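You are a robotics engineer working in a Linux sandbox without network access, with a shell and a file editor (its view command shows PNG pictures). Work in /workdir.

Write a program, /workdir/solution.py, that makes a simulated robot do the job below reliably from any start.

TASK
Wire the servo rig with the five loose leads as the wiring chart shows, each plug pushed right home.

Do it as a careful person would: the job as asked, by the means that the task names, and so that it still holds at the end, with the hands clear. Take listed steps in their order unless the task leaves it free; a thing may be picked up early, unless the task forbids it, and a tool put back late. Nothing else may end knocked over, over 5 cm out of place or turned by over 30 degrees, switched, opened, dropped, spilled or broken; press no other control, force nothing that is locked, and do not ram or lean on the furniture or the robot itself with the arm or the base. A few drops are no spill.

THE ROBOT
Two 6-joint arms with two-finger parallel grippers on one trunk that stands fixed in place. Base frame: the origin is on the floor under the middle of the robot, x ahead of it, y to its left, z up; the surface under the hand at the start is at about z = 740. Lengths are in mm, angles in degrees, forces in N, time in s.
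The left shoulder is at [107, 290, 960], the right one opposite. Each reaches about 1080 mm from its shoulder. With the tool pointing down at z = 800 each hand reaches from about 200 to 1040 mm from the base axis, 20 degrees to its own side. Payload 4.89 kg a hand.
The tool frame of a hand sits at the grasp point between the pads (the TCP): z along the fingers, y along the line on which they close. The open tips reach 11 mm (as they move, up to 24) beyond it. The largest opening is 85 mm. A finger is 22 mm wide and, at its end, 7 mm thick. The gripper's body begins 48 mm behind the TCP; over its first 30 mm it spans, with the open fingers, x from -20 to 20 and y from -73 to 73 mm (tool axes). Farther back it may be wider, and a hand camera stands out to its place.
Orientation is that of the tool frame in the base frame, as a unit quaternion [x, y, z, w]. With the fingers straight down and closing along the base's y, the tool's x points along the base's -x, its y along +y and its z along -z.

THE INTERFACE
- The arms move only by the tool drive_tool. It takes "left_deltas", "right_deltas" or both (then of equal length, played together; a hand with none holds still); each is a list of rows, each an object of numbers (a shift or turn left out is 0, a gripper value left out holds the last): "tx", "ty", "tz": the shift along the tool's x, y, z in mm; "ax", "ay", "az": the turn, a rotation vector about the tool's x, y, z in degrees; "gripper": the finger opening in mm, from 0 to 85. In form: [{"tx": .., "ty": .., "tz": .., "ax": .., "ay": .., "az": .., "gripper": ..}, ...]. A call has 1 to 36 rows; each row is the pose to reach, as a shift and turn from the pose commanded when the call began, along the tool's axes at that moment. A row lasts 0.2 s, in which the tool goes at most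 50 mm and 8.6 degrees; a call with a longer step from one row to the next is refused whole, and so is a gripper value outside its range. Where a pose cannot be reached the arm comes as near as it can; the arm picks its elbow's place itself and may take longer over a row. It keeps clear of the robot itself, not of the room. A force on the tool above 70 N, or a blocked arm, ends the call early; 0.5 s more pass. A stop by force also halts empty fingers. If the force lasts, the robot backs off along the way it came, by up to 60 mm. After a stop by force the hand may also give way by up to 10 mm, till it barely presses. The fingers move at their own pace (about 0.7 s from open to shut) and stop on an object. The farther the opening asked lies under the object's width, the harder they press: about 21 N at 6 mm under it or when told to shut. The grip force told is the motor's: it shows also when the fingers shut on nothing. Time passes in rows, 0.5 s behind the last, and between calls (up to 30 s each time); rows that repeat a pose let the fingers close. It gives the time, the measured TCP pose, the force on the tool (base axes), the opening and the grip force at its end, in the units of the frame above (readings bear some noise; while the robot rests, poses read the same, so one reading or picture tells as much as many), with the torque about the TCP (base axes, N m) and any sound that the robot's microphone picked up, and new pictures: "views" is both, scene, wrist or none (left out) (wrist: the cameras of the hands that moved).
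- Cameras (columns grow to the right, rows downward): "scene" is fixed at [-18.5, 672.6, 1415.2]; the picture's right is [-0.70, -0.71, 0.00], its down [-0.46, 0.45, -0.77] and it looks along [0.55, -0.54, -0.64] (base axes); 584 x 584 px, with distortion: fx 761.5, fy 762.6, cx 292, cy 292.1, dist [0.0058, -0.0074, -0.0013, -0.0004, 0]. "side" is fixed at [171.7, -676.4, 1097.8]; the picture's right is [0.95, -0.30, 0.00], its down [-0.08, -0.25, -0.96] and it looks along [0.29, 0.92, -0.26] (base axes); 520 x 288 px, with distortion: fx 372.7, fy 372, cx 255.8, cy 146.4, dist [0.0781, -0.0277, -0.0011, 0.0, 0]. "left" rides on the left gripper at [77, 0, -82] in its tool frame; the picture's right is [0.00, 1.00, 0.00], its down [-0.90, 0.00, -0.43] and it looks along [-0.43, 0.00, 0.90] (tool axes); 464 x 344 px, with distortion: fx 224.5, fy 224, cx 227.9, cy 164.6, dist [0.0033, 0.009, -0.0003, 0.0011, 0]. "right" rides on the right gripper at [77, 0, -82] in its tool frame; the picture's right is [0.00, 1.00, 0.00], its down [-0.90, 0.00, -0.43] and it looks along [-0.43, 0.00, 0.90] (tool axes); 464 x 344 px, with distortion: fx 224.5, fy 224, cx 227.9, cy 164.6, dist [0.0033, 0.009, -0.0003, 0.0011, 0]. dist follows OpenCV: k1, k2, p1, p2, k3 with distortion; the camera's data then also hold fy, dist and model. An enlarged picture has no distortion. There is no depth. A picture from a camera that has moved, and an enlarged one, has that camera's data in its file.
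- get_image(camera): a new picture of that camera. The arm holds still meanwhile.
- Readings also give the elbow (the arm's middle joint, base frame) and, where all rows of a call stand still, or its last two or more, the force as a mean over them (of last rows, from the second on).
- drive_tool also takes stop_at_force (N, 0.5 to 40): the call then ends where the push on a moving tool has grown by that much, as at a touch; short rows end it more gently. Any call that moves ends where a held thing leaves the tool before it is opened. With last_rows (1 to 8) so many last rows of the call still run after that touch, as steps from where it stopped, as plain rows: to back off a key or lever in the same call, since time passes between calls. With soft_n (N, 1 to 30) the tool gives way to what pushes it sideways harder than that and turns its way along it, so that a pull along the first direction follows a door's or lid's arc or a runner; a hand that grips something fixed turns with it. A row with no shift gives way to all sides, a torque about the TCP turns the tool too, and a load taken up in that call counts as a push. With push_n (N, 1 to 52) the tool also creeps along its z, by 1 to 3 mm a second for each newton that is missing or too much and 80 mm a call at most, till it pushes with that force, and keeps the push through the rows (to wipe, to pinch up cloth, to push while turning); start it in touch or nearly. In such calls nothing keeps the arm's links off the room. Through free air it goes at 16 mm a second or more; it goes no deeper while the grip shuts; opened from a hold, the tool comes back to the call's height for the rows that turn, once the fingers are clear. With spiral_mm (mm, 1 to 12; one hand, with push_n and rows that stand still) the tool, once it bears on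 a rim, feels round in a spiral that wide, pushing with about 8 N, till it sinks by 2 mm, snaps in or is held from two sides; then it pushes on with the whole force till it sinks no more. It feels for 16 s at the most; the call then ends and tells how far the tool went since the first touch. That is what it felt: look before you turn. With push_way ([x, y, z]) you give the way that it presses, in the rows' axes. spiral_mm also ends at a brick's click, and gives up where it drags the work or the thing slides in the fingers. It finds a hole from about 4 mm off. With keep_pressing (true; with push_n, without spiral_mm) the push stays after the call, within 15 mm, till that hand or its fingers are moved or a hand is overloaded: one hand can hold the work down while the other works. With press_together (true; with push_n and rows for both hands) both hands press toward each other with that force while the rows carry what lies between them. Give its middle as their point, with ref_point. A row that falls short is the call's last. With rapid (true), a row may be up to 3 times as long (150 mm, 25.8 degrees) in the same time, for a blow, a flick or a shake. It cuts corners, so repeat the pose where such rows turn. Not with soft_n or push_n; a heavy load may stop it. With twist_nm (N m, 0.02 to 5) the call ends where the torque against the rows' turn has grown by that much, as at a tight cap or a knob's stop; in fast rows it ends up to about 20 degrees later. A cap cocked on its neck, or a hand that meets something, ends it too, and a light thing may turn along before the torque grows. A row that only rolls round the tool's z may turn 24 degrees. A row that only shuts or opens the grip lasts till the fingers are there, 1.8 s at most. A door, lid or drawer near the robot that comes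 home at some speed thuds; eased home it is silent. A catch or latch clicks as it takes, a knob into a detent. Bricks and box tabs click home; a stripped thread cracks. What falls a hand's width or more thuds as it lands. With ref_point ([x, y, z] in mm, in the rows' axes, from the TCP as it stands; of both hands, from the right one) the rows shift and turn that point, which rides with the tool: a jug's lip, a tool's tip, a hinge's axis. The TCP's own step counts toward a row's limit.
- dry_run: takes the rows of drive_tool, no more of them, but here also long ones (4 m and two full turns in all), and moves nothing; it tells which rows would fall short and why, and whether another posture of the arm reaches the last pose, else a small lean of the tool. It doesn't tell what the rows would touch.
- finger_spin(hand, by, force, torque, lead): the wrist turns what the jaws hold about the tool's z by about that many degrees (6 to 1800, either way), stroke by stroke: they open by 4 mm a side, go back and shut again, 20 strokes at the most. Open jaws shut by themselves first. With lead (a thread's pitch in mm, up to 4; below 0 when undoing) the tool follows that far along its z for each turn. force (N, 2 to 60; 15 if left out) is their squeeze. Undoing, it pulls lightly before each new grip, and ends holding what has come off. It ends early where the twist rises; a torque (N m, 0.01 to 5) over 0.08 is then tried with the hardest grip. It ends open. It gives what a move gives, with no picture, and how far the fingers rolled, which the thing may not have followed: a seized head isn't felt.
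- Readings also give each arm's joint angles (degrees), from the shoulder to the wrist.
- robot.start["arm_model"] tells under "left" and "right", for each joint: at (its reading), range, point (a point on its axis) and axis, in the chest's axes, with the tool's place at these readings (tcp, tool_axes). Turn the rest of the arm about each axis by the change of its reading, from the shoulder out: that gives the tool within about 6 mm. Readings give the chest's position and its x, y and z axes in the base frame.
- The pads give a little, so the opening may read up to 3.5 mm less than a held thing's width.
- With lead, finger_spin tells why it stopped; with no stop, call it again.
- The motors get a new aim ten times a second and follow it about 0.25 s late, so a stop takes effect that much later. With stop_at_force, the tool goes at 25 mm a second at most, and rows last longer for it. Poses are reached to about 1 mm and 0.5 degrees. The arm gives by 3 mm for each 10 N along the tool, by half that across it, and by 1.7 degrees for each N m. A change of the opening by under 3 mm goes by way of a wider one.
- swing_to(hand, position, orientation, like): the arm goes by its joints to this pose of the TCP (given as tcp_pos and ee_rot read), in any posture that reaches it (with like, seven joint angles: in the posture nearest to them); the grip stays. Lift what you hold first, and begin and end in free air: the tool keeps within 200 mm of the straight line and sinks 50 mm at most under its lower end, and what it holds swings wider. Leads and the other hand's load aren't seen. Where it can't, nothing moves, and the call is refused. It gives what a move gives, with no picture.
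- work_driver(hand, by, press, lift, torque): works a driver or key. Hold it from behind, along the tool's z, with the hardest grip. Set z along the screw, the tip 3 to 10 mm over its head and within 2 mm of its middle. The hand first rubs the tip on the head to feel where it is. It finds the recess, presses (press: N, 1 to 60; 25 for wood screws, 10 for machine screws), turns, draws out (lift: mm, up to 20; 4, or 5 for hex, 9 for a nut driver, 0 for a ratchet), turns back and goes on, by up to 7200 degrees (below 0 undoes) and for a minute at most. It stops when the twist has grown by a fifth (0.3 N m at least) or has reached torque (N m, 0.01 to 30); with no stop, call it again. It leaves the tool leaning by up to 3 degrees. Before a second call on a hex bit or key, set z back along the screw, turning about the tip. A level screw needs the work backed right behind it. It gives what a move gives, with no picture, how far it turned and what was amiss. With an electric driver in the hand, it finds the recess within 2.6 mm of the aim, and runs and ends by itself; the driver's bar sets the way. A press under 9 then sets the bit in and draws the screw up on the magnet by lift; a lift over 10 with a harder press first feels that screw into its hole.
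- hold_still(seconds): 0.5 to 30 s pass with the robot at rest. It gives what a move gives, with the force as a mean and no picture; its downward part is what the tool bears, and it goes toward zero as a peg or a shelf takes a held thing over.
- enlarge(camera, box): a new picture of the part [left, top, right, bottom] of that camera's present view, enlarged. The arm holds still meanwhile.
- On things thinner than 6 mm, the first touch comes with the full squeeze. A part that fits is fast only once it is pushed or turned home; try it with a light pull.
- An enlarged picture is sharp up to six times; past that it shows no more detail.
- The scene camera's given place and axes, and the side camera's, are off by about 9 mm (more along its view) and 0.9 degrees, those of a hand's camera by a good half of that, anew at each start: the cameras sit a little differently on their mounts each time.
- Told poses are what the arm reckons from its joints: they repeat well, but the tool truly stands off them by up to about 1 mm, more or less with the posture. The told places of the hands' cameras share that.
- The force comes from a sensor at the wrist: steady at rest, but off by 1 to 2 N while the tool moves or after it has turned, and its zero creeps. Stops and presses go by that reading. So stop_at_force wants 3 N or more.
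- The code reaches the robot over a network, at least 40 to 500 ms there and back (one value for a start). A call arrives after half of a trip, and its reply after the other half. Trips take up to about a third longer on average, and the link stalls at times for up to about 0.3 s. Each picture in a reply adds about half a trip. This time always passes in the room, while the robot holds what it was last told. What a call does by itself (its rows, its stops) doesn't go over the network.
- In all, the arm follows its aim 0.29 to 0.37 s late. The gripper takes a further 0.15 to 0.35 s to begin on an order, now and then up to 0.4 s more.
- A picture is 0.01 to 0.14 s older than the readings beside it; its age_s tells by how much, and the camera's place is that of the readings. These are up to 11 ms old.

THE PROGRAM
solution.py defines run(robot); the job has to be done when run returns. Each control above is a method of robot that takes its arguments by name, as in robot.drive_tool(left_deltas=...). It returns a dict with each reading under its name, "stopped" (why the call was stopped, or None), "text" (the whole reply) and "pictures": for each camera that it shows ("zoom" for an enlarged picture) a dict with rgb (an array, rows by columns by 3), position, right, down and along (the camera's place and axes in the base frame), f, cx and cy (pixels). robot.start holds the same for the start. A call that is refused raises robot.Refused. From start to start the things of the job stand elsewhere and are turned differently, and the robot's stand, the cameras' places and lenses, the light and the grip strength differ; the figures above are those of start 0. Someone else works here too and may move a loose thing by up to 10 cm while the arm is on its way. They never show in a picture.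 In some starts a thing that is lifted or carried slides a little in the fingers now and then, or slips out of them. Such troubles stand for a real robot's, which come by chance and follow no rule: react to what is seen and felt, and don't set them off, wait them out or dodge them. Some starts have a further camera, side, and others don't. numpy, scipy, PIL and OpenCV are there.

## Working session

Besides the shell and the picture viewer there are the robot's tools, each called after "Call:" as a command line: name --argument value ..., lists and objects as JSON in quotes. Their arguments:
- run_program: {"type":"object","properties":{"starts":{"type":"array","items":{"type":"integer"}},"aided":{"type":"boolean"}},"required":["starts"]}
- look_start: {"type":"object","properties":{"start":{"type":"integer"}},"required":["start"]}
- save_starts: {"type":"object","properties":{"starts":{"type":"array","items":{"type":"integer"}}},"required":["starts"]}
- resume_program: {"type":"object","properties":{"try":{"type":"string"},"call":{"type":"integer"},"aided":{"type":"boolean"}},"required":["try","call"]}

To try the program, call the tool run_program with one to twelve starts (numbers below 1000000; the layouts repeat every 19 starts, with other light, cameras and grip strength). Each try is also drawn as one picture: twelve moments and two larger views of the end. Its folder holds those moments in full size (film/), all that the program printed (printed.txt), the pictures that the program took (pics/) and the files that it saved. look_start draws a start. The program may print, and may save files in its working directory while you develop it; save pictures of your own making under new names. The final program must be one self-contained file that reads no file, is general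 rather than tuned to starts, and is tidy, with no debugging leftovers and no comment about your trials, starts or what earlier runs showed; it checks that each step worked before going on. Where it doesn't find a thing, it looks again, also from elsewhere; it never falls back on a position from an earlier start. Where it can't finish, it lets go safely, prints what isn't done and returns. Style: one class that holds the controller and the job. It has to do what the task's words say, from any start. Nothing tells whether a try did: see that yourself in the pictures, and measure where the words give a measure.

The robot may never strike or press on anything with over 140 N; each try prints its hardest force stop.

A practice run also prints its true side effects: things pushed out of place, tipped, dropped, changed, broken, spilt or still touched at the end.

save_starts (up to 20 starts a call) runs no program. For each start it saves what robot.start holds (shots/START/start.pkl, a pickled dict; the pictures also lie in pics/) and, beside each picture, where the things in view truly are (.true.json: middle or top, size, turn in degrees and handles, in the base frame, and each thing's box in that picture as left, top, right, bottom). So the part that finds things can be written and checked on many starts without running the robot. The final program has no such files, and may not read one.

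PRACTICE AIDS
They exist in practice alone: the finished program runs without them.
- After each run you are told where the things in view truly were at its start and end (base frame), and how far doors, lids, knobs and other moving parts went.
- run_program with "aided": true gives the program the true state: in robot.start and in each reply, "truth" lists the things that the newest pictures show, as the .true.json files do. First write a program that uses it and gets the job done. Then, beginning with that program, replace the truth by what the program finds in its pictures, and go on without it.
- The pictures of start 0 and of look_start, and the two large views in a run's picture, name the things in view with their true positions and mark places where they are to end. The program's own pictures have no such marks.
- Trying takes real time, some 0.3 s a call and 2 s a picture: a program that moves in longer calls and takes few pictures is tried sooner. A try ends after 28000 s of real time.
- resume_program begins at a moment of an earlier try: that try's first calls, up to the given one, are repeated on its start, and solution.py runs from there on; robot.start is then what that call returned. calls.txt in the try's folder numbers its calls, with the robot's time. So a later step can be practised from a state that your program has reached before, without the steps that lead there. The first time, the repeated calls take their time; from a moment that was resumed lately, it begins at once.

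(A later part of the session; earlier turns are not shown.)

```bash
cd /workdir && cat src/50_ctl.py src/60_job.py
```

```text
class RigWiring:
    """The arms' controller and the wiring job."""

    def __init__(self, robot):
        self.robot = robot
        self.reading = dict(robot.start)
        self.aim = {hand: self.base_pose(hand) for hand in SIDES}
        self.frame = {hand: (np.zeros(3), np.eye(3)) for hand in SIDES}
        self.mount = {hand: np.zeros(6) for hand in SIDES}
        self.heard = ""
        self.hand = "left"
        self.leads = []
        self.seated = {}
        self.sitting_out = set()
        self.tries = collections.Counter()

    # ------------------------------------------------------------ arms

    def base_pose(self, hand):
        return (np.array(self.reading[hand + "_tcp_pos"], float),
                Rotation.from_quat(self.reading[hand + "_ee_rot"]).as_matrix())

    def pose(self, hand):
        """The tool's measured pose in the hand's working frame."""
        (origin, axes), (place, tool) = self.frame[hand], self.base_pose(hand)
        return (place - origin) @ axes, axes.T @ tool

    def force(self, hand):
        return np.array(self.reading[hand + "_contact_force"]) @ self.frame[hand][1]

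    def note(self, reply):
        self.reading.update(reply)
        self.heard += "".join(line for line in reply["text"].splitlines() if "heard" in line)
        return reply

    def rows_to(self, hand, place, axes, step):
        """Rows that lead straight from the commanded pose to a pose of the working frame."""
        origin, frame = self.frame[hand]
        start, tool = self.aim[hand]
        shift = (origin + frame @ place - start) @ tool
        rotation = Rotation.from_matrix(tool.T @ frame @ axes).as_rotvec(degrees=True)
        count = int(max(1, np.ceil(np.linalg.norm(shift) / step),
                        np.ceil(np.linalg.norm(rotation) / 8.0)))
        return [np.r_[shift, rotation] * (k + 1) / count for k in range(count)]

    def play(self, hand, rows, grip=None, **options):
        """Run rows of shift and turn, and keep track of the commanded pose."""
        fingers = {} if grip is None else {"gripper": grip}
        deltas = [dict(zip(("tx", "ty", "tz", "ax", "ay", "az"), map(float, row)), **fingers)
                  for row in rows]
        reply = self.note(self.robot.drive_tool(**{hand + "_deltas": deltas}, **options))
        start, tool = self.aim[hand]
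        self.aim[hand] = (start + tool @ rows[-1][:3],
                          tool @ Rotation.from_rotvec(rows[-1][3:], degrees=True).as_matrix())
        if reply["stopped"]:
            self.aim[hand] = self.base_pose(hand)
        return not reply["stopped"]

    def move(self, hand, place, axes=None, grip=None, step=45.0, rest=0, **options):
        """Go straight through free air; tells whether the tool got there."""
        place = np.array(place, float)
        axes = self.pose(hand)[1] if axes is None else axes
        while True:
            rows = self.rows_to(hand, place, axes, step)
            rows += rows[-1:] * rest
            if not self.play(hand, rows[:36], grip, **options):
                return False
            if len(rows) <= 36:
                break
        (aimed, aimed_axes), (actual, actual_axes) = self.aim[hand], self.base_pose(hand)
        twist = Rotation.from_matrix(aimed_axes.T @ actual_axes).as_rotvec()
        arrived = np.linalg.norm(actual - aimed) < 4 and np.linalg.norm(twist) < 0.04
        trust = 0.25 if arrived else 1.0
        self.aim[hand] = (aimed + trust * (actual - aimed),
                          aimed_axes @ Rotation.from_rotvec(trust * twist).as_matrix())
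        return arrived

    def grip(self, hand, opening):
        self.play(hand, [np.zeros(6)], opening)
        return self.reading[hand + "_width"]

    # ------------------------------------------------------------ cameras

    def snapshot(self, hand, box=None):
        """A view of the hand's camera, as told, in the base frame."""
        if box is None:
            return make_view(self.note(self.robot.get_image(camera=hand))["pictures"][hand])
        reply = self.robot.enlarge(camera=hand, box=[int(edge) for edge in box])
        return make_view(self.note(reply)["pictures"]["zoom"])

    def look(self, hand, box=None):
        """A view in the rig's frame, with the camera's mounting error taken out."""
        return reframe(self.snapshot(hand, box), *self.frame[hand], self.mount[hand])

    def point_camera(self, hand, target, axes, distance):
        place = target - axes @ (distance * CAMERA_AXIS + CAMERA_PLACE)
        return self.move(hand, place, axes, grip=85, rest=1)

    # ------------------------------------------------------------ finding the rig

    def find_rig(self):
        """The rig's rough pose, from the first pictures or else from further places."""
        views = [make_view(self.robot.start["pictures"][hand]) for hand in SIDES]
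        for x, y, z in ((480, 280, 1120), (400, 200, 1180), (560, 380, 1150), (330, 330, 1100)):
            pose = locate_rig(views)
            if pose is not None:
                return pose
            for hand, side in SIDES.items():
                self.move(hand, (x, side * y, z), tool_axes(), grip=85)
            views += [self.snapshot(hand) for hand in SIDES]
        return locate_rig(views)

    def park(self, hand):
        self.move(hand, (-170, 550 * SIDES[hand], 300), tool_axes())

    def calibrate(self, hand, rough_pose):
        """Fit the rig's pose and the camera's mounting to views of the sockets."""
        middle, outer, inner = {"left": (110, 285, 160), "right": (-205, -270, -10)}[hand]
        outlooks = [(middle, 0, 25, 0, 230), (outer, 0, 12, 0, 210), (middle, 0, 15, 50, 250),
                    (middle, 0, 15, -50, 250), (inner, 0, 38, 0, 250), (middle, 30, 25, 0, 230),
                    (middle, -30, 25, 0, 230), (outer, 0, 32, 0, 250)]
        state, sightings = np.r_[rough_pose, np.zeros(6)], []

        def sight(view, reach):
            return view, find_mouths(reframe(view, *rig_frame(state[:4]), state[4:]), reach)

        for along, yaw, tilt, spin, distance in outlooks:
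            self.frame[hand] = rig_frame(state[:4])
            self.point_camera(hand, np.array([0, along, SOCKET_HEIGHT]),
                              tool_axes(yaw, tilt, spin), distance)
            settled = sum(len(mouths) > 1 for _, mouths in sightings) >= 3
            sightings.append(sight(self.snapshot(hand, (122, 85, 334, 244)), 7 if settled else 16))
            state, _ = adjust(sightings, state, rough_pose)
        sightings = [sight(view, 2.5) for view, _ in sightings]
        state, misses = adjust(sightings, state, rough_pose)
        self.frame[hand], self.mount[hand] = rig_frame(state[:4]), state[4:]
        return sum(len(mouths) > 1 for _, mouths in sightings) >= 5 and np.median(misses) < 0.5

    # ------------------------------------------------------------ surveying

    def use(self, hand):
        """Bring a hand into play and put the other one out of its way."""
        if self.hand != hand:
            self.park(self.hand)
            self.hand = hand

    def survey_from(self, outlook):
        """The five leads as one outlook shows them, or None, and how sure that is."""
        self.move(self.hand, outlook, tool_axes(), rest=1)
        views = [self.look(self.hand, box) for box in ((0, 14, 248, 200), (216, 14, 464, 200))]
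        top = top_view(views, np.arange(-400.0, 30), np.arange(-520.0, 520), 4.0)
        masks = {colour: colour_mask(top.rgb, colour) * (top.xs[:, None] < -2) for colour in HANDS}
        for socket, colour in list(self.seated.items()):
            if shortfall(top, masks[colour], home_pose(socket)) > 4.5:
                self.check_socket(socket, colour)
        leads, sureness = [], np.inf
        for colour, mask in masks.items():
            count = 2 * sum(row[0] == colour for row in CHART)
            plugs = [SimpleNamespace(colour=colour, pose=home_pose(socket), socket=socket)
                     for socket in self.seated if self.seated[socket] == colour]
            plugs += [SimpleNamespace(colour=colour, pose=pose, socket=None)
                      for pose in find_plugs(top, mask, count - len(plugs), plugs)]
            if len(plugs) < count:
                print("survey:", colour, len(plugs), "plugs")
                return None, -np.inf
            earlier = [lead for lead in self.leads if lead.colour == colour]
            found, margin = trace_leads(top, masks, colour, plugs, earlier)
            sureness = min(sureness, margin, *(80 - lead.cost for lead in found))
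            if sureness < 15:
                print("survey:", colour, "margin", round(min(margin, 999)), [round(l.cost) for l in found])
            leads += found
        for lead in leads:
            lead.points = cable_points(top, lead)
        assign_sockets(leads)
        return leads, sureness

    def survey(self):
        """Find the five leads, from more outlooks if need be; tells whether they were found."""
        best, best_sureness = None, -np.inf
        for outlook in ((-213, 0, 398), (-190, 130, 420), (-190, -130, 420), (-260, 0, 450)):
            leads, sureness = self.survey_from(outlook)
            if sureness > best_sureness:
                best, best_sureness = leads, sureness
            if sureness > 12:
                break
        self.leads = best or self.leads
        return best is not None

    def check_socket(self, socket, colour):
        """Look closely at a socket and note whether its plug is home, sits out or is gone."""
        home = home_pose(socket)
        self.use(HANDS[colour])
        self.move(self.hand, home[:3] + [-3, 0, 88], tool_axes(), step=30)
        view = self.look(self.hand, HOVER_BOX)
        out = shortfall(view, colour_mask(balance(view.rgb), colour), home)
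        print("  check", socket, round(out, 1))
        self.seated.pop(socket, None)
        self.sitting_out.discard(socket)
        if out < 6:
            self.seated[socket] = colour
            if out > 1.6:
                self.sitting_out.add(socket)

    # ------------------------------------------------------------ handling a plug

    def settle(self, place, axes, **options):
        """Go to a pose and take out what the joints' friction leaves of the way."""
        if not self.move(self.hand, place, axes, rest=1, **options):
            return False
        miss = place - self.pose(self.hand)[0]
        if np.linalg.norm(miss) > 0.5:
            self.move(self.hand, place + miss, axes, rest=1)
        return True

    def hover(self, grip):
        """Open the fingers over a grip; gives the view of what lies below them."""
        self.move(self.hand, grip.place + 95 * UP, tool_axes(grip.heading), grip.opening, rest=1)
        view = self.look(self.hand, HOVER_BOX)
        return changed(view, rgb=balance(view.rgb))

    def reach_down(self, grip):
        """Lower the open fingers to a grip; tells whether nothing was in their way."""
        place, axes = grip.place + FINGER_REACH * UP, tool_axes(grip.heading)
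        if not self.settle(place + 22 * UP, axes):
            return False
        self.move(self.hand, place, axes, step=4, rest=1, stop_at_force=8)
        print("  down", np.round(self.pose(self.hand)[0] - place, 1), np.round(self.force(self.hand), 1))
        return self.pose(self.hand)[0][2] < place[2] + 2.5

    def pick(self, plug, grip):
        """Grip a plug; gives where its middle is from the TCP, ahead and up, or None."""
        view = self.hover(grip)
        pose, cover = fit_plug(view, colour_mask(view.rgb, plug.colour), plug.pose, (3, 3, 0, 8, 0))
        print("  hover", np.round(pose - plug.pose, 1), round(cover, 2))
        if cover < 0.6 or np.linalg.norm(pose[:2] - plug.pose[:2]) > 7:
            return None
        if not self.reach_down(body_grip(pose, grip.back, grip.lift, grip.opening)):
            return None
        width = self.grip(self.hand, 0)
        print("  width", width)
        if not 13 < width < 17.5:
            return None
        offset = pose[:3] - self.pose(self.hand)[0]
        return np.array([offset[:2] @ direction(pose[3]), 0, offset[2]])

    def seen_in_hand(self, plug, held):
        """How far ahead of the TCP the held plug's middle appears."""
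        place, tool = self.pose(self.hand)
        view = reframe(self.look(self.hand, GRIP_BOX), place, tool @ tool_axes().T)
        pose, cover = fit_plug(view, colour_mask(view.rgb, plug.colour), np.r_[held, 0, 0],
                               (3, 1, 0, 2, 0))
        return pose[0] if cover > 0.5 else np.nan

    def carry(self, place, heading):
        """Lift the held plug clear of the others and bring the TCP over a place."""
        start, tool = self.pose(self.hand)
        return (self.move(self.hand, (*start[:2], max(start[2], 45)), tool, step=10)
                and self.move(self.hand, (min(start[0], -40), start[1], CARRY_HEIGHT), tool, step=20)
                and self.move(self.hand, (*place[:2], CARRY_HEIGHT), tool_axes(heading), step=25))

    def holding(self):
        return self.reading[self.hand + "_width"] > 10

    def insert(self, plug, held):
        """Push the held plug into its socket from just before it; tells whether it went home."""
        hand, axes, tip = self.hand, tool_axes(), TIP_LENGTH[plug.colour]
        home = home_pose(plug.goal)[:3] - held
        origin, frame = self.frame[hand]
        line = (self.aim[hand][0] - origin) @ frame
        self.heard = ""

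        def push_to(depth, step):
            self.move(hand, (home[0] + depth, *line[1:]), axes, step=step, rest=1)
            print("  push", depth, np.round(self.pose(hand)[0] - home, 1),
                  np.round(self.force(hand), 1), self.heard)
            return home[0] - self.pose(hand)[0][0]

        if push_to(7 - tip, 4) > tip - 2.5:
            self.play(hand, [np.zeros(6)] * 3, push_n=16, spiral_mm=5, push_way=[-1, 0, 0])
            self.aim[hand], line = self.base_pose(hand), self.pose(hand)[0]
            print("  spiral", np.round(line - home, 1), self.heard)
            if home[0] - line[0] > tip - 4:
                return False
        short = push_to(6.5, 3)
        self.move(hand, self.pose(hand)[0] - [0.5, 0, 0], axes, rest=1)
        return short < (2.0 if "snap" in self.heard else 0.5)

    def lay_down(self, lead, others, held):
        """Take the held plug away from the sockets and lower it on a free spot."""
        place, axes = self.pose(self.hand)
        if place[0] > -42 and place[2] > SOCKET_HEIGHT + 10:
            self.move(self.hand, (-48, *place[1:]), axes, step=4)
        pose = free_spot(lead, others)
        print("  lay down at", np.round(pose))
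        place = pose[:3] - plug_axes(pose[3]) @ held
        if self.holding() and self.carry(place, pose[3]):
            self.move(self.hand, place + 18 * UP, step=15)
            self.move(self.hand, place + UP, step=4, stop_at_force=6)

    def let_go(self):
        """Open the fingers a little and go straight up."""
        if self.reading[self.hand + "_width"] < 20:
            self.grip(self.hand, 24 if self.holding() else 14)
        place, axes = self.pose(self.hand)
        self.move(self.hand, (*place[:2], max(place[2], 118)), axes, step=20)

    # ------------------------------------------------------------ the steps

    def plug_in(self, lead, others, grip):
        """Take a lead's first plug to its socket. If it slides or sticks, it is laid down again."""
        plug = lead.ends[0]
        held = self.pick(plug, grip)
        if held is None:
            return self.let_go()
        at_first = self.seen_in_hand(plug, held)
        before = home_pose(plug.goal)[:3] - held - [TIP_LENGTH[plug.colour] + 12, 0, 0]
        ready = self.carry(before, 0) and self.settle(before, tool_axes(), step=12)
        slide = self.seen_in_hand(plug, held) - at_first if ready else np.nan
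        print("  slide", round(slide, 1), self.reading["stopped"] or "")
        if -1.3 < slide < 2.2 and self.insert(plug, held):
            self.let_go()
            plug.pose = home_pose(plug.goal)
            return self.check_socket(plug.goal, plug.colour)
        if self.holding():
            self.lay_down(lead, others, held)
        return self.let_go()

    def unplug(self, lead, others):
        """Take a lead's first plug out of its socket and lay it down."""
        plug = lead.ends[0]
        held = self.pick(plug, body_grip(plug.pose, back=4.0))
        if held is not None:
            del self.seated[plug.socket]
            self.sitting_out.discard(plug.socket)
            self.lay_down(lead, others, held)
        self.let_go()

    def draw_out(self, lead, others, grip):
        """Draw a lead's first plug by its cable from where it can't be gripped or lifted."""
        place, rotation = plan_pull(lead, others, grip)
        print("  pull", grip.index, np.round(grip.place), round(grip.heading), "to", np.round(place), round(rotation))
        view = self.hover(grip)
        nearby = lead.points[grip.index - 2:grip.index + 3]
        sideways = np.arange(-6, 6.1, 0.5)[:, None] * np.r_[direction(grip.heading + 90), 0]
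        seen = sample(colour_mask(view.rgb, lead.colour), project(view, nearby + sideways[:, None]))
        weight = seen.mean(1) ** 2
        if weight.max() > 0.3:
            grip = changed(grip, place=grip.place + weight @ sideways / weight.sum() + 0.5 * UP)
            if self.reach_down(grip):
                width = self.grip(self.hand, 0)
                print("  width", width)
                start, axes = self.pose(self.hand)
                level = FINGER_REACH + PULL_HEIGHT
                first = start[:2] + 0.25 * (place - start[:2])
                last = tool_axes(grip.heading + rotation)
                if (width < 8 and self.move(self.hand, (*first, level), axes, step=6)
                        and self.move(self.hand, (*place, level), last, step=8)):
                    self.move(self.hand, (*place, FINGER_REACH + 4), last, step=4, stop_at_force=6)
                    self.look(self.hand)
        self.let_go()

    def take_step(self, leads):
        """Do the most pressing thing for the leads as they lie; tells whether there was any."""
        def work_on(index, end):
            lead = from_end(leads[index], end)
            return lead, leads[:index] + leads[index + 1:], lead.ends[0]

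        def begin(action, lead, *arguments):
            self.use(HANDS[lead.colour])
            self.tries[lead.ends[0].goal] += 1
            print(round(self.reading["clock"]), action.__name__, lead.ends[0].goal, np.round(lead.ends[0].pose))
            action(lead, *arguments)
            return True

        for index, end in itertools.product(range(len(leads)), (0, 1)):
            lead, others, plug = work_on(index, end)
            if plug.socket and (plug.socket != plug.goal or plug.socket in self.sitting_out):
                return begin(self.unplug, lead, others)
        steps = [(cost + max(0, self.tries[leads[index].ends[end].goal] - 1), index, end)
                 for cost, index, end in rank_steps(leads)]
        print("  ranked", [(round(c, 1), leads[i].ends[e].goal) for c, i, e in sorted(steps)[:3]])
        for _, index, end in sorted(steps):
            lead, others, plug = work_on(index, end)
            tops = np.vstack([own_tops(lead)] + [draped_tops(other, lead) for other in others])
            grip = best_grip(tops, plug.pose)
            snag = max(snags(lead, other).max() for other in others)
            free = grip.room > -1 and abs(wrap(plug.pose[3])) < WRIST_RANGE and snag < 0.6 * BLOCKED
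            print("  grip", plug.goal, grip.back, grip.lift, grip.opening, "room", round(grip.room, 1), "snag", round(snag, 1))
            pull = None if free and self.tries[plug.goal] % 4 != 3 else cable_grip(lead, others)
            if pull:
                return begin(self.draw_out, lead, others, pull)
            if free:
                return begin(self.plug_in, lead, others, grip)
        return False

    def run(self):
        rough_pose = self.find_rig()
        for hand in self.frame:
            self.frame[hand] = rig_frame(rough_pose)
        for hand in ("right", "left"):
            self.use(hand)
            print("calibrated", hand, self.calibrate(hand, rough_pose))
        for _ in range(20):
            if not (self.survey() and self.take_step(self.leads)):
                break
        print("seated", len(self.seated), self.sitting_out)
```

```bash
cd /workdir && cat debug.py resume.py sv.py hv.py t6.py t7.py dbgload.py cache.py; ls runs; cat runs/010_start16/printed.txt | cut -c1-200 | head -250
```

```text
import pickle as _pk
class _Spy:
    def __init__(s,robot):
        s.r=robot; s.start=robot.start; s.Refused=robot.Refused; s.n=0; s.tag=''; s.job=None
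    def __getattr__(s,name):
        f=getattr(s.r,name)
        def call(**kw):
            r=f(**kw); s.n+=1
            if r.get('pictures'):
                import sys
                fr=sys._getframe(1); names=[]
                while fr is not None and len(names)<4: names.append(fr.f_code.co_name); fr=fr.f_back
                who=[n for n in names if n not in('look','snapshot','<listcomp>')][0]
                d=dict(r); d['kw']=kw; d['pictures']={k:{**p,'rgb':cv2.imencode('.png',p['rgb'])[1]} for k,p in r['pictures'].items()}
                if s.job is not None:
                    d['frame']=s.job.frame; d['mount']=s.job.mount; d['seated']=dict(s.job.seated)
                    d['reading']={k:v for k,v in s.job.reading.items() if k not in('pictures','truth')}
                _pk.dump(d,open('p%03d_%s.pkl'%(s.n,who.replace('survey_from','survey')),'wb'))
            return r
        return call


def run(robot):
    np.set_printoptions(suppress=True,precision=1)
    spy=_Spy(robot); j=RigWiring(spy); spy.job=j
    j.run()
"""resume.py run call [max cycles]: solution that goes on from the survey after that call"""
from dbgload import *
import sys,subprocess
subprocess.run('./mk.sh')
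d,call=sys.argv[1],int(sys.argv[2])
f=[f for f in sorted(glob.glob(d+'/p*_survey.pkl')) if int(f.split('/p')[-1][:3])>call][0]
x=load(f); print(f,x['hand'],x['seated'])
A=lambda a:'np.array(%r)'%(np.asarray(a).tolist(),)
src=open('solution.py').read()
src=src.replace("    j.run()\n",f'''    j.frame={{{",".join(f"{h!r}:({A(v[0])},{A(v[1])})" for h,v in x['frame'].items())}}}
    j.mount={{{",".join(f"{h!r}:{A(v)}" for h,v in x['mount'].items())}}}
    j.seated={x['seated']!r}; j.hand={x['hand']!r}; spy.n={call}
    for _ in range({sys.argv[3] if len(sys.argv)>3 else 12}):
        if not (j.survey() and j.take_step(j.leads)): break
    print('seated',len(j.seated),j.sitting_out)
''')
open('solution.py','w').write(src)
"""montage of the surveys of a run: sv.py run [first last] [scale]"""
from dbgload import *
from core import *
import sys
d=sys.argv[1]
fs=sorted(glob.glob(d+'/p*_survey.pkl'))
prs=list(zip(fs[::2],fs[1::2]))
sel=eval(sys.argv[2]) if len(sys.argv)>2 else range(len(prs))
scale=float(sys.argv[3]) if len(sys.argv)>3 else 0.6
y0,y1=(float(sys.argv[4]),float(sys.argv[5])) if len(sys.argv)>5 else (-440,440)
ims=[];lab=[]
for k in sel:
    if k>=len(prs): break
    ds=[load(f) for f in prs[k]]
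    st=min(1,1/scale)
    top=top_view([x['view'] for x in ds],np.arange(-300,50.,st),np.arange(y0,y1,st),4.0)
    ims.append(bgr(top.rgb)[::-1,::-1]); lab.append(f"{k} {prs[k][0][-15:-11]} t{ds[0]['reading']['clock']:.0f}")
sc=min(scale,1)
cv2.imwrite('v/a.png',montage(ims,max(1,int(1650//(ims[0].shape[1]*sc))),sc,lab))
from dbgload import *
import sys
d=sys.argv[1]; fs=[f for f in sorted(glob.glob(d+'/p*.pkl')) if any(k in f for k in sys.argv[2].split(','))]
a,b=int(sys.argv[3]),int(sys.argv[4]); sc=float(sys.argv[5]) if len(sys.argv)>5 else 0.7
fs=[f for f in fs if a<=int(f.split('/p')[-1][:3])<=b]
ims=[bgr(load(f)['raw'].rgb) for f in fs]
cv2.imwrite('v/a.png',montage(ims,int(1650//(464*sc)),sc,[f.split('/')[-1][:-4] for f in fs]))
"""replay planning on saved surveys: t6.py run 'range' """
from cache import *
import time,core
np.set_printoptions(suppress=True,precision=1)
class F2(Fake):
    def __init__(s,ds):
        Fake.__init__(s,ds); s.sitting_out=set(); s.tries=collections.Counter(); s.reading={'clock':0}
    def use(s,h): pass
    def plug_in(s,*a): pass
    def unplug(s,l,o): print('  spot',free_spot(l,o))
    def draw_out(s,l,o,g): print('  pull',g.index,g.place,g.heading,plan_pull(l,o,g))
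d=sys.argv[1]; prs=surveys(d)
for k in eval(sys.argv[2]):
    j=F2([load(f) for f in prs[k]]); t=time.time(); L,su=j.survey_from(None); t1=time.time()
    print(k,'seated',len(j.seated),sum(e.socket is not None for l in L or [] for e in l.ends))
    if L: j.take_step(L)
    print('  time',round(t1-t,1),round(time.time()-t1,1))
"""show tracing on one survey: t7.py run k [colour]"""
from cache import *
import core
np.set_printoptions(suppress=True,precision=1)
ims=[]
for arg in sys.argv[1:]:
    d,k=arg.split(':'); ds=[load(f) for f in surveys(d)[int(k)]]
    top=top_view([x['view'] for x in ds],np.arange(-400.,30),np.arange(-520.,520),4.0)
    masks={c:colour_mask(top.rgb,c)*(top.xs[:,None]<-2) for c in TIP_LENGTH}
    S=1.5; im=cv2.resize(bgr(top.rgb),None,fx=S,fy=S,interpolation=cv2.INTER_CUBIC)
    for c,m in masks.items():
        P=[SimpleNamespace(colour=c,pose=home_pose(s),socket=s) for s,cc in ds[0]['seated'].items() if cc==c]
        print(c,'out',[round(shortfall(top,m,p.pose),1) for p in P])
        P=[p for p in P if shortfall(top,m,p.pose)<6]
        n=6 if c=='blue' else 2
        P+=[SimpleNamespace(colour=c,pose=p,socket=None) for p in find_plugs(top,m,n-len(P),P)]
        for p in P:
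            a=project(top,p.pose[:3])*S; b=project(top,p.pose[:3]+np.r_[20*direction(p.pose[3]),0])*S; cv2.line(im,tuple(a.astype(int)),tuple(b.astype(int)),(0,255,0),1)
        leads,mg=trace_leads(top,masks,c,P,[]) if len(P)==n else ([],0)
        print(c,len(P),'margin',round(mg,1),[(round(l.cost,1),4*len(l.course)-4,round(l.turn)) for l in leads])
        for l,col in zip(leads,[(255,255,255),(0,255,255),(255,0,255)]):
            cv2.polylines(im,[((l.course[:,::-1]-[top.ys[0],top.xs[0]])*S).round().astype(np.int32)],False,col,1)
    ims.append(im[::-1,::-1][:int(360*S)])
cv2.imwrite('v/a.png',montage(ims,1))
import pickle,cv2,glob,numpy as np
import core
from mont import montage
def load(f):
    d=pickle.load(open(f,'rb'))
    for p in d['pictures'].values(): p['rgb']=cv2.imdecode(p['rgb'],1)
    d['hand']=d['kw'].get('camera'); d['raw']=core.make_view(list(d['pictures'].values())[0])
    if 'frame' in d and d['hand'] in d['frame']: d['view']=core.reframe(d['raw'],*d['frame'][d['hand']],d['mount'][d['hand']])
    return d
def bgr(rgb): return np.ascontiguousarray(np.clip(rgb,0,255).astype(np.uint8)[...,::-1])
"""cache the traced leads of all surveys of some runs"""
from dbgload import *
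from core import *
import sys,os
class Fake(RigWiring):
    def __init__(s,ds): s.ds=list(ds); s.hand=ds[0]['hand']; s.seated=dict(ds[0].get('seated',{})); s.leads=[]
    def check_socket(s,k,c): print('  would check',k)
    def move(s,*a,**k): pass
    def look(s,h,box): return s.ds.pop(0)['view']
def surveys(d):
    fs=sorted(glob.glob(d+'/p*_survey.pkl')); return list(zip(fs[::2],fs[1::2]))
if __name__=='__main__':
  for d in sys.argv[1:]:
    out=[]
    for pr in surveys(d)[:10]:
        out.append(Fake([load(f) for f in pr]).survey_from(None)[0])
    pickle.dump(out,open(d+'/leads.cache','wb'))
002_start0
003_start0
004_start0
005_start0
006_start1
006_start10
006_start12
006_start3
007_start3
008_start1
008_start3
009_start1
010_start0
010_start10
010_start12
010_start16
010_start2
010_start5
calibrated right True
calibrated left True
  ranked [(np.float64(17.0), 'ELBOW OUT'), (np.float64(17.1), 'WRIST IN'), (np.float64(17.6), 'ELBOW IN')]
  grip ELBOW OUT 3 2.0 28 room 30.8 snag 0.0
62 plug_in ELBOW OUT [-175. -229.    7.    4.    0.]
  hover [-0.2  0.2  0.   0.2  0. ] 1.0
  down [-0.2  0.2  0.2] [0.1 0.1 0.1]
  width 16.0
  slide 0.0 
  push -3.0 [-5.4 -0.  -0.3] [-7.9  0.4  2.4] 
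  push 6.5 [ 0.1 -0.  -0.2] [-21.   -1.1   5.4] heard: snap
  check ELBOW OUT 0.6
  ranked [(np.float64(16.2), 'WRIST IN'), (np.float64(17.0), 'SHOULDER OUT'), (np.float64(17.3), 'BATTERY POWER')]
  grip WRIST IN 3 2.0 28 room 33.5 snag 0.0
91 plug_in WRIST IN [-155. -321.    7.  -70.    0.]
  hover [0.5 1.2 0.  1.  0. ] 1.0
  down [-0.4 -0.1 -0. ] [-0.3 -0.1 -0.2]
  width 16.0
  slide 0.1 
  push -3.0 [-5.1  0.1  0. ] [-4.7 -4.9 -0.9] 
  push 6.5 [0.5 0.2 0. ] [-19.8  -6.6   1.9] heard: snap
  check WRIST IN 0.5
  ranked [(np.float64(19.2), 'SHOULDER OUT'), (np.float64(19.2), 'CONTROLLER POWER'), (np.float64(22.5), 'BATTERY POWER')]
  grip SHOULDER OUT 3 2.0 28 room 31.1 snag 0.0
128 plug_in SHOULDER OUT [-211.  -81.    7.   26.    0.]
  hover [-0.2  1.1  0.   0.5  0. ] 1.0
  down [0.4 0.5 0.6] [-0.6  0.2 -0.3]
  width 16.0
  slide 0.4 
  push -3.0 [-5.2 -0.1  0. ] [-8.1  1.8  2.7] 
  push 6.5 [ 0.1  0.2 -0.1] [-21.7   1.    5.6] heard: snap
  check SHOULDER OUT 0.7
  ranked [(np.float64(16.7), 'ELBOW IN'), (np.float64(17.3), 'BATTERY POWER'), (np.float64(19.6), 'CONTROLLER POWER')]
  grip ELBOW IN 3 2.0 28 room 33.3 snag 0.0
167 plug_in ELBOW IN [-146. -188.    7.  -65.    0.]
  hover [0.4 0.8 0.  0.1 0. ] 1.0
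  down [-0.1 -0.   0.8] [ 0.6 -0.2  0.6]
  width 16.0
  slide -0.0 
  push -3.0 [-5.   0.2  0.1] [-6.3 -3.7  0.1] 
  push 6.5 [0.4 0.4 0. ] [-20.   -5.5   1.9] heard: snap
  check ELBOW IN 0.7
  ranked [(np.float64(17.4), 'BATTERY POWER'), (np.float64(18.0), 'SHOULDER IN'), (np.float64(20.7), 'CONTROLLER POWER')]
  grip BATTERY POWER 3 2.0 28 room 29.9 snag 0.0
213 plug_in BATTERY POWER [-62. 348.   7.   2.   0.]
  hover [ 1.3  0.8  0.  -0.3  0. ] 1.0
  down [-0.2  0.8 -0.4] [-0.1 -0.1  0.3]
  width 16.0
  slide 0.1 
  push -5.0 [-5.9  0.4  0.1] [-3.7  0.7  0.1] 
  push 6.5 [1.  0.2 0.1] [-17.8   0.9   4.1] heard: snap
  check BATTERY POWER 0.1
  ranked [(np.float64(9.4), 'STOP'), (np.float64(9.9), 'SHOULDER IN'), (np.float64(18.3), 'CONTROLLER BUS')]
  grip STOP 3 2.0 28 room 30.1 snag 2.0
241 plug_in STOP [-62. 132.   7.   6.   0.]
  hover [ 0.3 -0.1  0.  -0.8  0. ] 1.0
  down [ 0.2  0.7 -0.2] [0.  0.  0.4]
  width 16.0
  slide 0.8 
  push -5.0 [-6.1  0.  -0.2] [-3.4  1.1  0.6] 
  push 6.5 [ 1.   0.2 -0.1] [-18.9   2.9   4.3] heard: snap
  check STOP 0.2
  ranked [(np.float64(34.0), 'CONTROLLER STOP'), (np.float64(40.9), 'SHOULDER IN'), (np.float64(47.4), 'CONTROLLER BUS')]
  grip CONTROLLER STOP 3 2.0 28 room 23.7 snag 2.1
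277 plug_in CONTROLLER STOP [-68.  38.   7. -51.   0.]
  hover [ 0.5  0.6  0.  -0.2  0. ] 1.0
  down [-0.3  0.5 -0.3] [0.  0.4 0.1]
  width 16.0
  slide -0.1 
  push -5.0 [-6.   0.4  0. ] [-1.9  4.  -0.7] 
  push 6.5 [0.8 0.3 0. ] [-16.9   6.4   3.3] heard: snap
  check CONTROLLER STOP 0.4
  ranked [(np.float64(12.8), 'CONTROLLER BUS'), (np.float64(14.0), 'SHOULDER IN'), (np.float64(38.2), 'CONTROLLER POWER')]
  grip CONTROLLER BUS 8 5.2 22 room 2.6 snag 0.0
320 plug_in CONTROLLER BUS [-166.  133.    7.    7.    0.]
  hover [-1.  -0.   0.  -0.1  0. ] 1.0
  down [ 0.2 -0.6 -0.4] [0.  0.  0.2]
  width 16.0
  slide 0.4 
  push -3.0 [-5.5  0.1  0.1] [-7.5  1.1  2.3] 
  push 6.5 [-0.1  0.3  0.1] [-21.2   0.9   4. ] heard: snap
  check CONTROLLER BUS 0.9
  ranked [(np.float64(2.8), 'SHOULDER IN'), (np.float64(18.7), 'CONTROLLER POWER')]
  grip SHOULDER IN 3 2.0 28 room 5.4 snag 0.0
350 plug_in SHOULDER IN [-117.  122.    7.   96.    0.]
  hover [-0.2  0.3  0.   0.4  0. ] 1.0
  down [ 0.5 -0.1 -0.2] [-0.1  0.3  0.2]
  width 16.0
  slide 0.4 
  push -3.0 [-5.2 -0.1  0. ] [-9.1  5.9  5.3] 
  push 6.5 [-0.3  0.1  0.2] [-21.7   4.7   7.4] heard: snap
  check SHOULDER IN 0.9
survey: blue margin 39 [26, 96, 124]
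survey: blue margin 49 [24, 24, 160]
survey: blue margin 79 [22, 95, 101]
survey: blue margin 20 [30, 28, 182]
405 unplug SHOULDER IN [ -13. -104.   30.    0.    0.]
  hover [ 2.9  0.1  0.  -0.2  0. ] 1.0
  down [ 0.4 -0.  -0. ] [ 0.1 -0.4 -0.2]
  width 16.0
  lay down at [-120.    9.    7.   -9.    0.]
survey: blue margin 999 [28, 19, 534]
survey: blue margin 999 [25, 18, 576]
survey: blue margin 999 [23, 15, 601]
survey: blue margin 248 [30, 353, 2146]
  ranked [(np.float64(11.7), 'CONTROLLER POWER'), (np.float64(12.2), 'SHOULDER OUT')]
  grip CONTROLLER POWER 3 2.0 22 room 4.2 snag 0.0
465 plug_in CONTROLLER POWER [-49. 271.   7.  63.   0.]
  hover [1.  0.7 0.  0.7 0. ] 1.0
  down [-0.1  0.2  0.1] [ 0.1 -0.1  0.3]
  width 16.0
  slide -0.1 
  push -5.0 [-5.9  0.2  0. ] [-6.9 -1.5  2.5] 
  push 6.5 [0.8 0.5 0.1] [-21.4  -2.3   5.6] heard: snap
  check CONTROLLER POWER 0.5
survey: red margin 999 [285]
survey: blue margin 999 [27, 18, 570]
survey: red margin 999 [301]
survey: blue margin 999 [22, 19, 614]
survey: red margin 999 [281]
survey: blue margin 999 [23, 16, 603]
survey: red margin 999 [302]
survey: blue margin 999 [30, 19, 699]
  ranked [(np.float64(10.5), 'SHOULDER OUT')]
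  grip SHOULDER OUT 3 2.0 28 room -10.0 snag 0.5
524 draw_out SHOULDER OUT [-58. -34.   7.   7.   0.]
  pull 7 [-106.  -45.    0.] 35 to [-176.  -93.] -8
  down [0.7 0.4 0.3] [ 0.1 -0.4 -0.8]
  width 3.2
survey: red margin 999 [293]
survey: blue margin 31 [27, 17, 510]
survey: red margin 999 [295]
survey: blue margin 22 [24, 16, 520]
survey: red margin 999 [292]
survey: blue margin 28 [24, 18, 549]
survey: red margin 999 [293]
survey: blue margin 29 [29, 17, 438]
  ranked [(np.float64(1.0), 'SHOULDER OUT')]
  grip SHOULDER OUT 3 2.0 28 room 31.4 snag 0.0
566 plug_in SHOULDER OUT [-135.  -72.    7.   34.    0.]
  hover [-0.3  0.7  0.  -0.1  0. ] 1.0
  down [ 0.1 -0.   0.1] [ 0.5  0.8 -0.2]
  width 16.0
  slide 0.2 
  push -3.0 [-5.1  0.2  0.1] [-5.9  3.5  1.8] 
  push 6.5 [-0.   0.5  0. ] [-21.2   1.4   5.6] heard: snap
  check SHOULDER OUT 0.8
survey: red margin 999 [278]
survey: blue margin 17 [27, 116, 93]
survey: red margin 999 [283]
survey: blue margin 12 [25, 104, 106]
survey: red margin 999 [293]
survey: blue margin 63 [23, 112, 88]
survey: red margin 999 [283]
survey: blue margin 31 [29, 118, 90]
617 unplug SHOULDER OUT [-13. -66.  30.   0.   0.]
  hover [ 2.9  0.2  0.  -0.3  0. ] 1.0
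  down [ 0.4 -0.4 -0.1] [-0.1  0.1  0. ]
  width 16.0
  lay down at [-145. -134.    7.   16.    0.]
survey: red margin 999 [291]
survey: blue margin 846 [29, 26, 41]
survey: red margin 999 [293]
survey: blue margin 748 [26, 22, 51]
survey: red margin 999 [288]
survey: blue margin 875 [23, 22, 37]
survey: red margin 999 [280]
survey: blue margin 840 [28, 27, 39]
  ranked [(np.float64(21.5), 'SHOULDER IN')]
  grip SHOULDER IN 3 2.0 28 room -11.8 snag 10.5
665 draw_out SHOULDER IN [-131. -128.    7.    9.    0.]
  pull 12 [-174. -105.    0.] -99 to [-182.  -35.] 37
  down [-0.3 -0.4  0.1] [-0.3  0.3  0.4]
  width 3.5
survey: red margin 999 [287]
survey: blue margin 593 [26, 28, 68]
survey: red margin 999 [298]
survey: blue margin 463 [23, 27, 80]
survey: red margin 999 [292]
survey: blue margin 629 [23, 23, 61]
survey: red margin 999 [301]
survey: blue margin 596 [30, 30, 65]
  ranked [(np.float64(2.1), 'SHOULDER IN')]
  grip SHOULDER IN 3 2.0 28 room 8.5 snag 0.0
709 draw_out SHOULDER IN [-142.  -81.    7.  -12.    0.]
  pull 9 [-186.  -58.    0.] -66 to [-202.  -22.] 22
  down [-0.1  0.5  0.7] [0.1 0.  0.2]
  width 3.5
survey: red margin 999 [282]
survey: blue margin 999 [26, 28, 51]
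survey: red margin 999 [299]
survey: blue margin 999 [25, 26, 58]
survey: red margin 999 [292]
survey: blue margin 999 [22, 22, 47]
survey: red margin 999 [301]
survey: blue margin 999 [29, 30, 50]
  ranked [(np.float64(3.0), 'SHOULDER IN')]
  grip SHOULDER IN 3 2.0 28 room 25.1 snag 0.0
757 plug_in SHOULDER IN [-167.  -47.    7.   -9.    0.]
  hover [1.  1.  0.  1.3 0. ] 0.98
  down [ 0.   0.3 -0.3] [ 0.5 -0.4  0.5]
  width 14.1
  slide 0.7 
  push -3.0 [-6.7  0.1 -1. ] [-12.   -1.9   1.9] 
  push 6.5 [-1.2 -0.1 -4.2] [-22.9  -0.1  -4.9] 
  lay down at [-95. -21.   7. -18.   0.]
survey: red margin 999 [286]
survey: blue margin 912 [28, 28, 58]
survey: red margin 999 [292]
survey: blue margin 872 [25, 27, 78]
survey: red margin 999 [286]
survey: blue margin 999 [22, 23, 47]
survey: red margin 999 [285]
survey: blue margin 932 [28, 31, 59]
  ranked [(np.float64(4.0), 'SHOULDER IN')]
  grip SHOULDER IN 3 2.0 28 room 24.1 snag 0.0
818 plug_in SHOULDER IN [-114.  -35.    7.    7.    0.]
  hover [0.6 1.7 0.  1.8 0. ] 0.98
  down [ 0.   0.2 -0.3] [-0.2  0.2 -0.4]
  width 14.1
  slide 0.9 
  push -3.0 [-6.2 -0.1 -0.1] [-11.1   1.4   0.3] 
  push 6.5 [-0.3 -0.1 -4.5] [-20.3   1.2  -6.6] 
  check SHOULDER IN 11.0
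survey: red margin 999 [277]
survey: blue margin 2 [25, 36, 68]
survey: red margin 999 [280]
survey: blue margin 83 [24, 27, 107]
survey: red margin 999 [290]
survey: blue margin 10 [22, 29, 37]
survey: red margin 999 [286]
survey: blue margin 15 [31, 37, 58]
873 unplug SHOULDER IN [ -13. -104.   30.    0.    0.]
  hover [ 2.9  0.5  0.  -0.1  0. ] 1.0
  down [-0.3  0.2 -0. ] [ 0.1  0.1 -0.6]
  width 16.0
  lay down at [-95. -21.   7. -18.   0.]
  check ELBOW IN inf
survey: red margin 999 [284]
survey: blue margin 851 [26, 64, 12]
survey: red margin 999 [283]
survey: blue margin 868 [25, 81, 13]
survey: red margin 999 [287]
survey: blue margin 774 [22, 51, 12]
survey: red margin 999 [294]
survey: blue margin 854 [30, 64, 12]
  ranked [(np.float64(16.7), 'SHOULDER OUT'), (np.float64(18.3), 'ELBOW IN'), (np.float64(23.7), 'SHOULDER IN')]
  grip SHOULDER OUT 3 5.2 28 room 29.9 snag 0.0
929 plug_in SHOULDER OUT [-135.  -61.    7.  -61.    0.]
  hover [0.4 0.9 0.  0.1 0. ] 1.0
```

```bash
cd /workdir && python3 sv.py runs/010_start16 "[0,4,5,6,7,8,9,13]" 0.9
```

```text
(no output)
```

View /workdir/v/a.png

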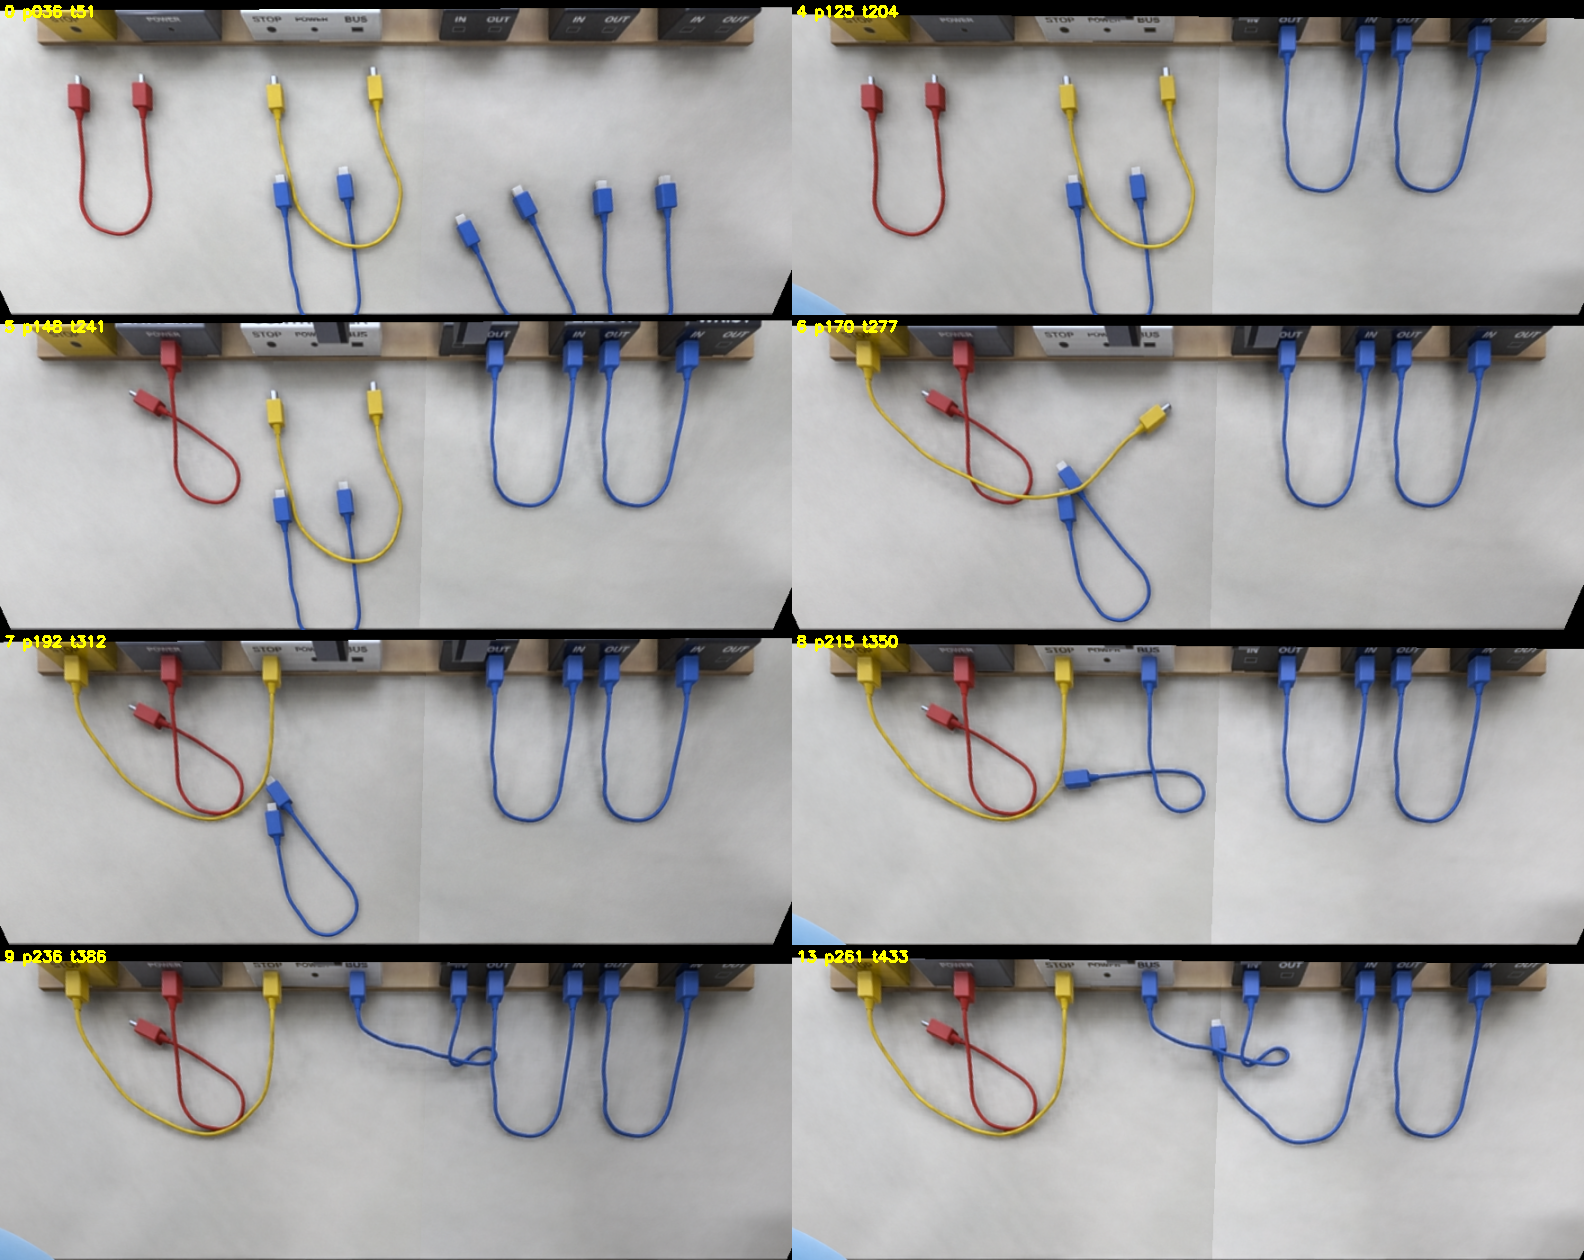

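```bash
cd /workdir && python3 sv.py runs/010_start0 "range(0,12)" 0.62; cp v/a.png v/b.png; python3 sv.py runs/010_start5 "range(0,12)" 0.62; cat lay.py; ls shots/0 shots/0/pics; cat shots/0/pics/*left.true.json | head -60
```

```text
from dbgload import *
from core import *
import json
ims=[]
for s in range(19):
    st=pickle.load(open(f'shots/{s}/start.pkl','rb'))
    T=[]
    for c in ('left','right','scene','side'):
        try: T+=json.load(open(f'shots/{s}/pics/000_{c}.true.json'))['things'] if 0 else []
        except: pass
    views=[make_view(st['pictures'][h]) for h in ('left','right')]
    pose=locate_rig(views)
    if pose is None:
        j=json.load(open(f'shots/{s}/pics/000_scene.true.json')); j=j if isinstance(j,list) else list(j.values())[-1]
        b=[t for t in j if 'button' in t['name']]
        pose=np.array([b[0]['centre'][0]-39,b[0]['centre'][1]-335,740,0]) if b else np.array([560,0,740,0])
    vs=[reframe(v,*rig_frame(pose)) for v in views]
    xs,ys=np.arange(-330,20.,1.5),np.arange(-420,420.,1.5)
    P=plane_points(xs,ys,4); rgb=np.zeros(P.shape,np.float32); best=np.full(P.shape[:2],1e9)
    for v in vs:
        px=project(v,P); d=np.abs(P[...,1]-v.place[1])+1e6*~in_picture(v,px)+1e3*(px[...,1]>185)
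        m=(d<best)&(d<1e6); rgb[m]=sample(balance(v.rgb),px)[m]; best=np.minimum(best,d)
    im=bgr(rgb)
    for c,a,b in CHART:
        L=SimpleNamespace(colour=c,ends=[SimpleNamespace(goal=a),SimpleNamespace(goal=b)])
        cv2.polylines(im,[((wired_course(L)[:,::-1]-[ys[0],xs[0]])/1.5).astype(np.int32)],False,(0,160,0),1)
    ims.append(im[::-1,::-1])
cv2.imwrite('v/a.png',montage(ims,3,1,list(range(19))))
shots/0:
pics
start.pkl

shots/0/pics:
000_left.json
000_left.png
000_left.true.json
000_right.json
000_right.png
000_right.true.json
000_scene.json
000_scene.png
000_scene.true.json
000_side.json
000_side.png
000_side.true.json
{"time_s": 0.0, "things": [{"name": "yellow lead", "centre": [371.0, 213.0, 743.0], "corners": [[328.0, 254.0, 742.0], [320.0, 173.0, 742.0], [463.0, 171.0, 747.0], [449.0, 279.0, 747.0]], "top_z": 747.0, "box": [38, -18, 134, 87]}, {"name": "yellow plug", "centre": [470.0, 282.0, 747.0], "size": [16.0, 14.0, 48.0], "yaw": -82.0, "tilt": 90, "foot_top_z": [740.0, 754.0], "box": [130, 78, 145, 107]}, {"name": "yellow plug", "centre": [485.0, 173.0, 747.0], "size": [16.0, 14.0, 48.0], "yaw": -83.0, "tilt": 90, "foot_top_z": [740.0, 754.0], "box": [66, 87, 85, 116]}, {"name": "red lead", "centre": [391.0, 393.0, 743.0], "corners": [[338.0, 383.0, 742.0], [450.0, 339.0, 747.0], [470.0, 406.0, 747.0], [355.0, 431.0, 742.0]], "top_z": 747.0, "box": [168, -6, 228, 92]}, {"name": "red plug", "centre": [491.0, 400.0, 747.0], "size": [16.0, 14.0, 48.0], "yaw": -106.0, "tilt": 90, "foot_top_z": [740.0, 754.0], "box": [200, 91, 213, 118]}, {"name": "red plug", "centre": [471.0, 332.0, 747.0], "size": [16.0, 14.0, 48.0], "yaw": -106.0, "tilt": 90, "foot_top_z": [740.0, 754.0], "box": [161, 78, 173, 107]}, {"name": "blue lead", "centre": [373.0, 142.0,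 745.0], "corners": [[316.0, 151.0, 744.0], [415.0, 73.0, 747.0], [452.0, 135.0, 748.0], [344.0, 188.0, 747.0]], "top_z": 748.0, "box": [-7, -20, 64, 81]}, {"name": "blue plug", "centre": [469.0, 123.0, 747.0], "size": [16.0, 14.0, 46.0], "yaw": -124.0, "tilt": 88, "foot_top_z": [740.0, 755.0], "box": [34, 79, 52, 105]}, {"name": "blue plug", "centre": [433.0, 62.0, 747.0], "size": [16.0, 14.0, 46.0], "yaw": -121.0, "tilt": 90, "foot_top_z": [740.0, 754.0], "box": [-15, 54, 6, 83]}, {"name": "blue lead", "centre": [275.0, -11.0, 743.0], "corners": [[225.0, 11.0, 741.0], [226.0, -39.0, 741.0], [349.0, -42.0, 747.0], [345.0, 28.0, 747.0]], "top_z": 747.0}, {"name": "blue plug", "centre": [366.0, 29.0, 747.0], "size": [16.0, 14.0, 46.0], "yaw": -87.0, "tilt": 90, "foot_top_z": [740.0, 754.0]}, {"name": "blue plug", "centre": [370.0, -41.0, 747.0], "size": [16.0, 14.0, 46.0], "yaw": -87.0, "tilt": 90, "foot_top_z": [740.0, 754.0]}, {"name": "blue lead", "centre": [366.0, -130.0, 743.0], "corners": [[313.0, -149.0, 742.0], [434.0, -173.0, 747.0], [442.0, -103.0, 747.0], [321.0, -100.0, 742.0]], "top_z": 747.0}, {"name": "blue plug", "centre": [463.0, -106.0, 747.0], "size": [16.0, 14.0, 46.0], "yaw": -97.0, "tilt": 90, "foot_top_z": [740.0, 754.0]}, {"name": "blue plug", "centre": [455.0, -176.0, 747.0], "size": [16.0, 14.0, 46.0], "yaw": -97.0, "tilt": 90, "foot_top_z": [740.0, 754.0]}, {"name": "rig stop button", "centre": [598.0, 435.0, 813.0], "handles": [[598.0, 435.0, 820.0]], "moves": "slides", "axis": [0.0, 0.0, -1.0], "now": -0.0, "shut_open": [0.0, 5.0], "box": [218, 166, 236, 185]}]}
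```

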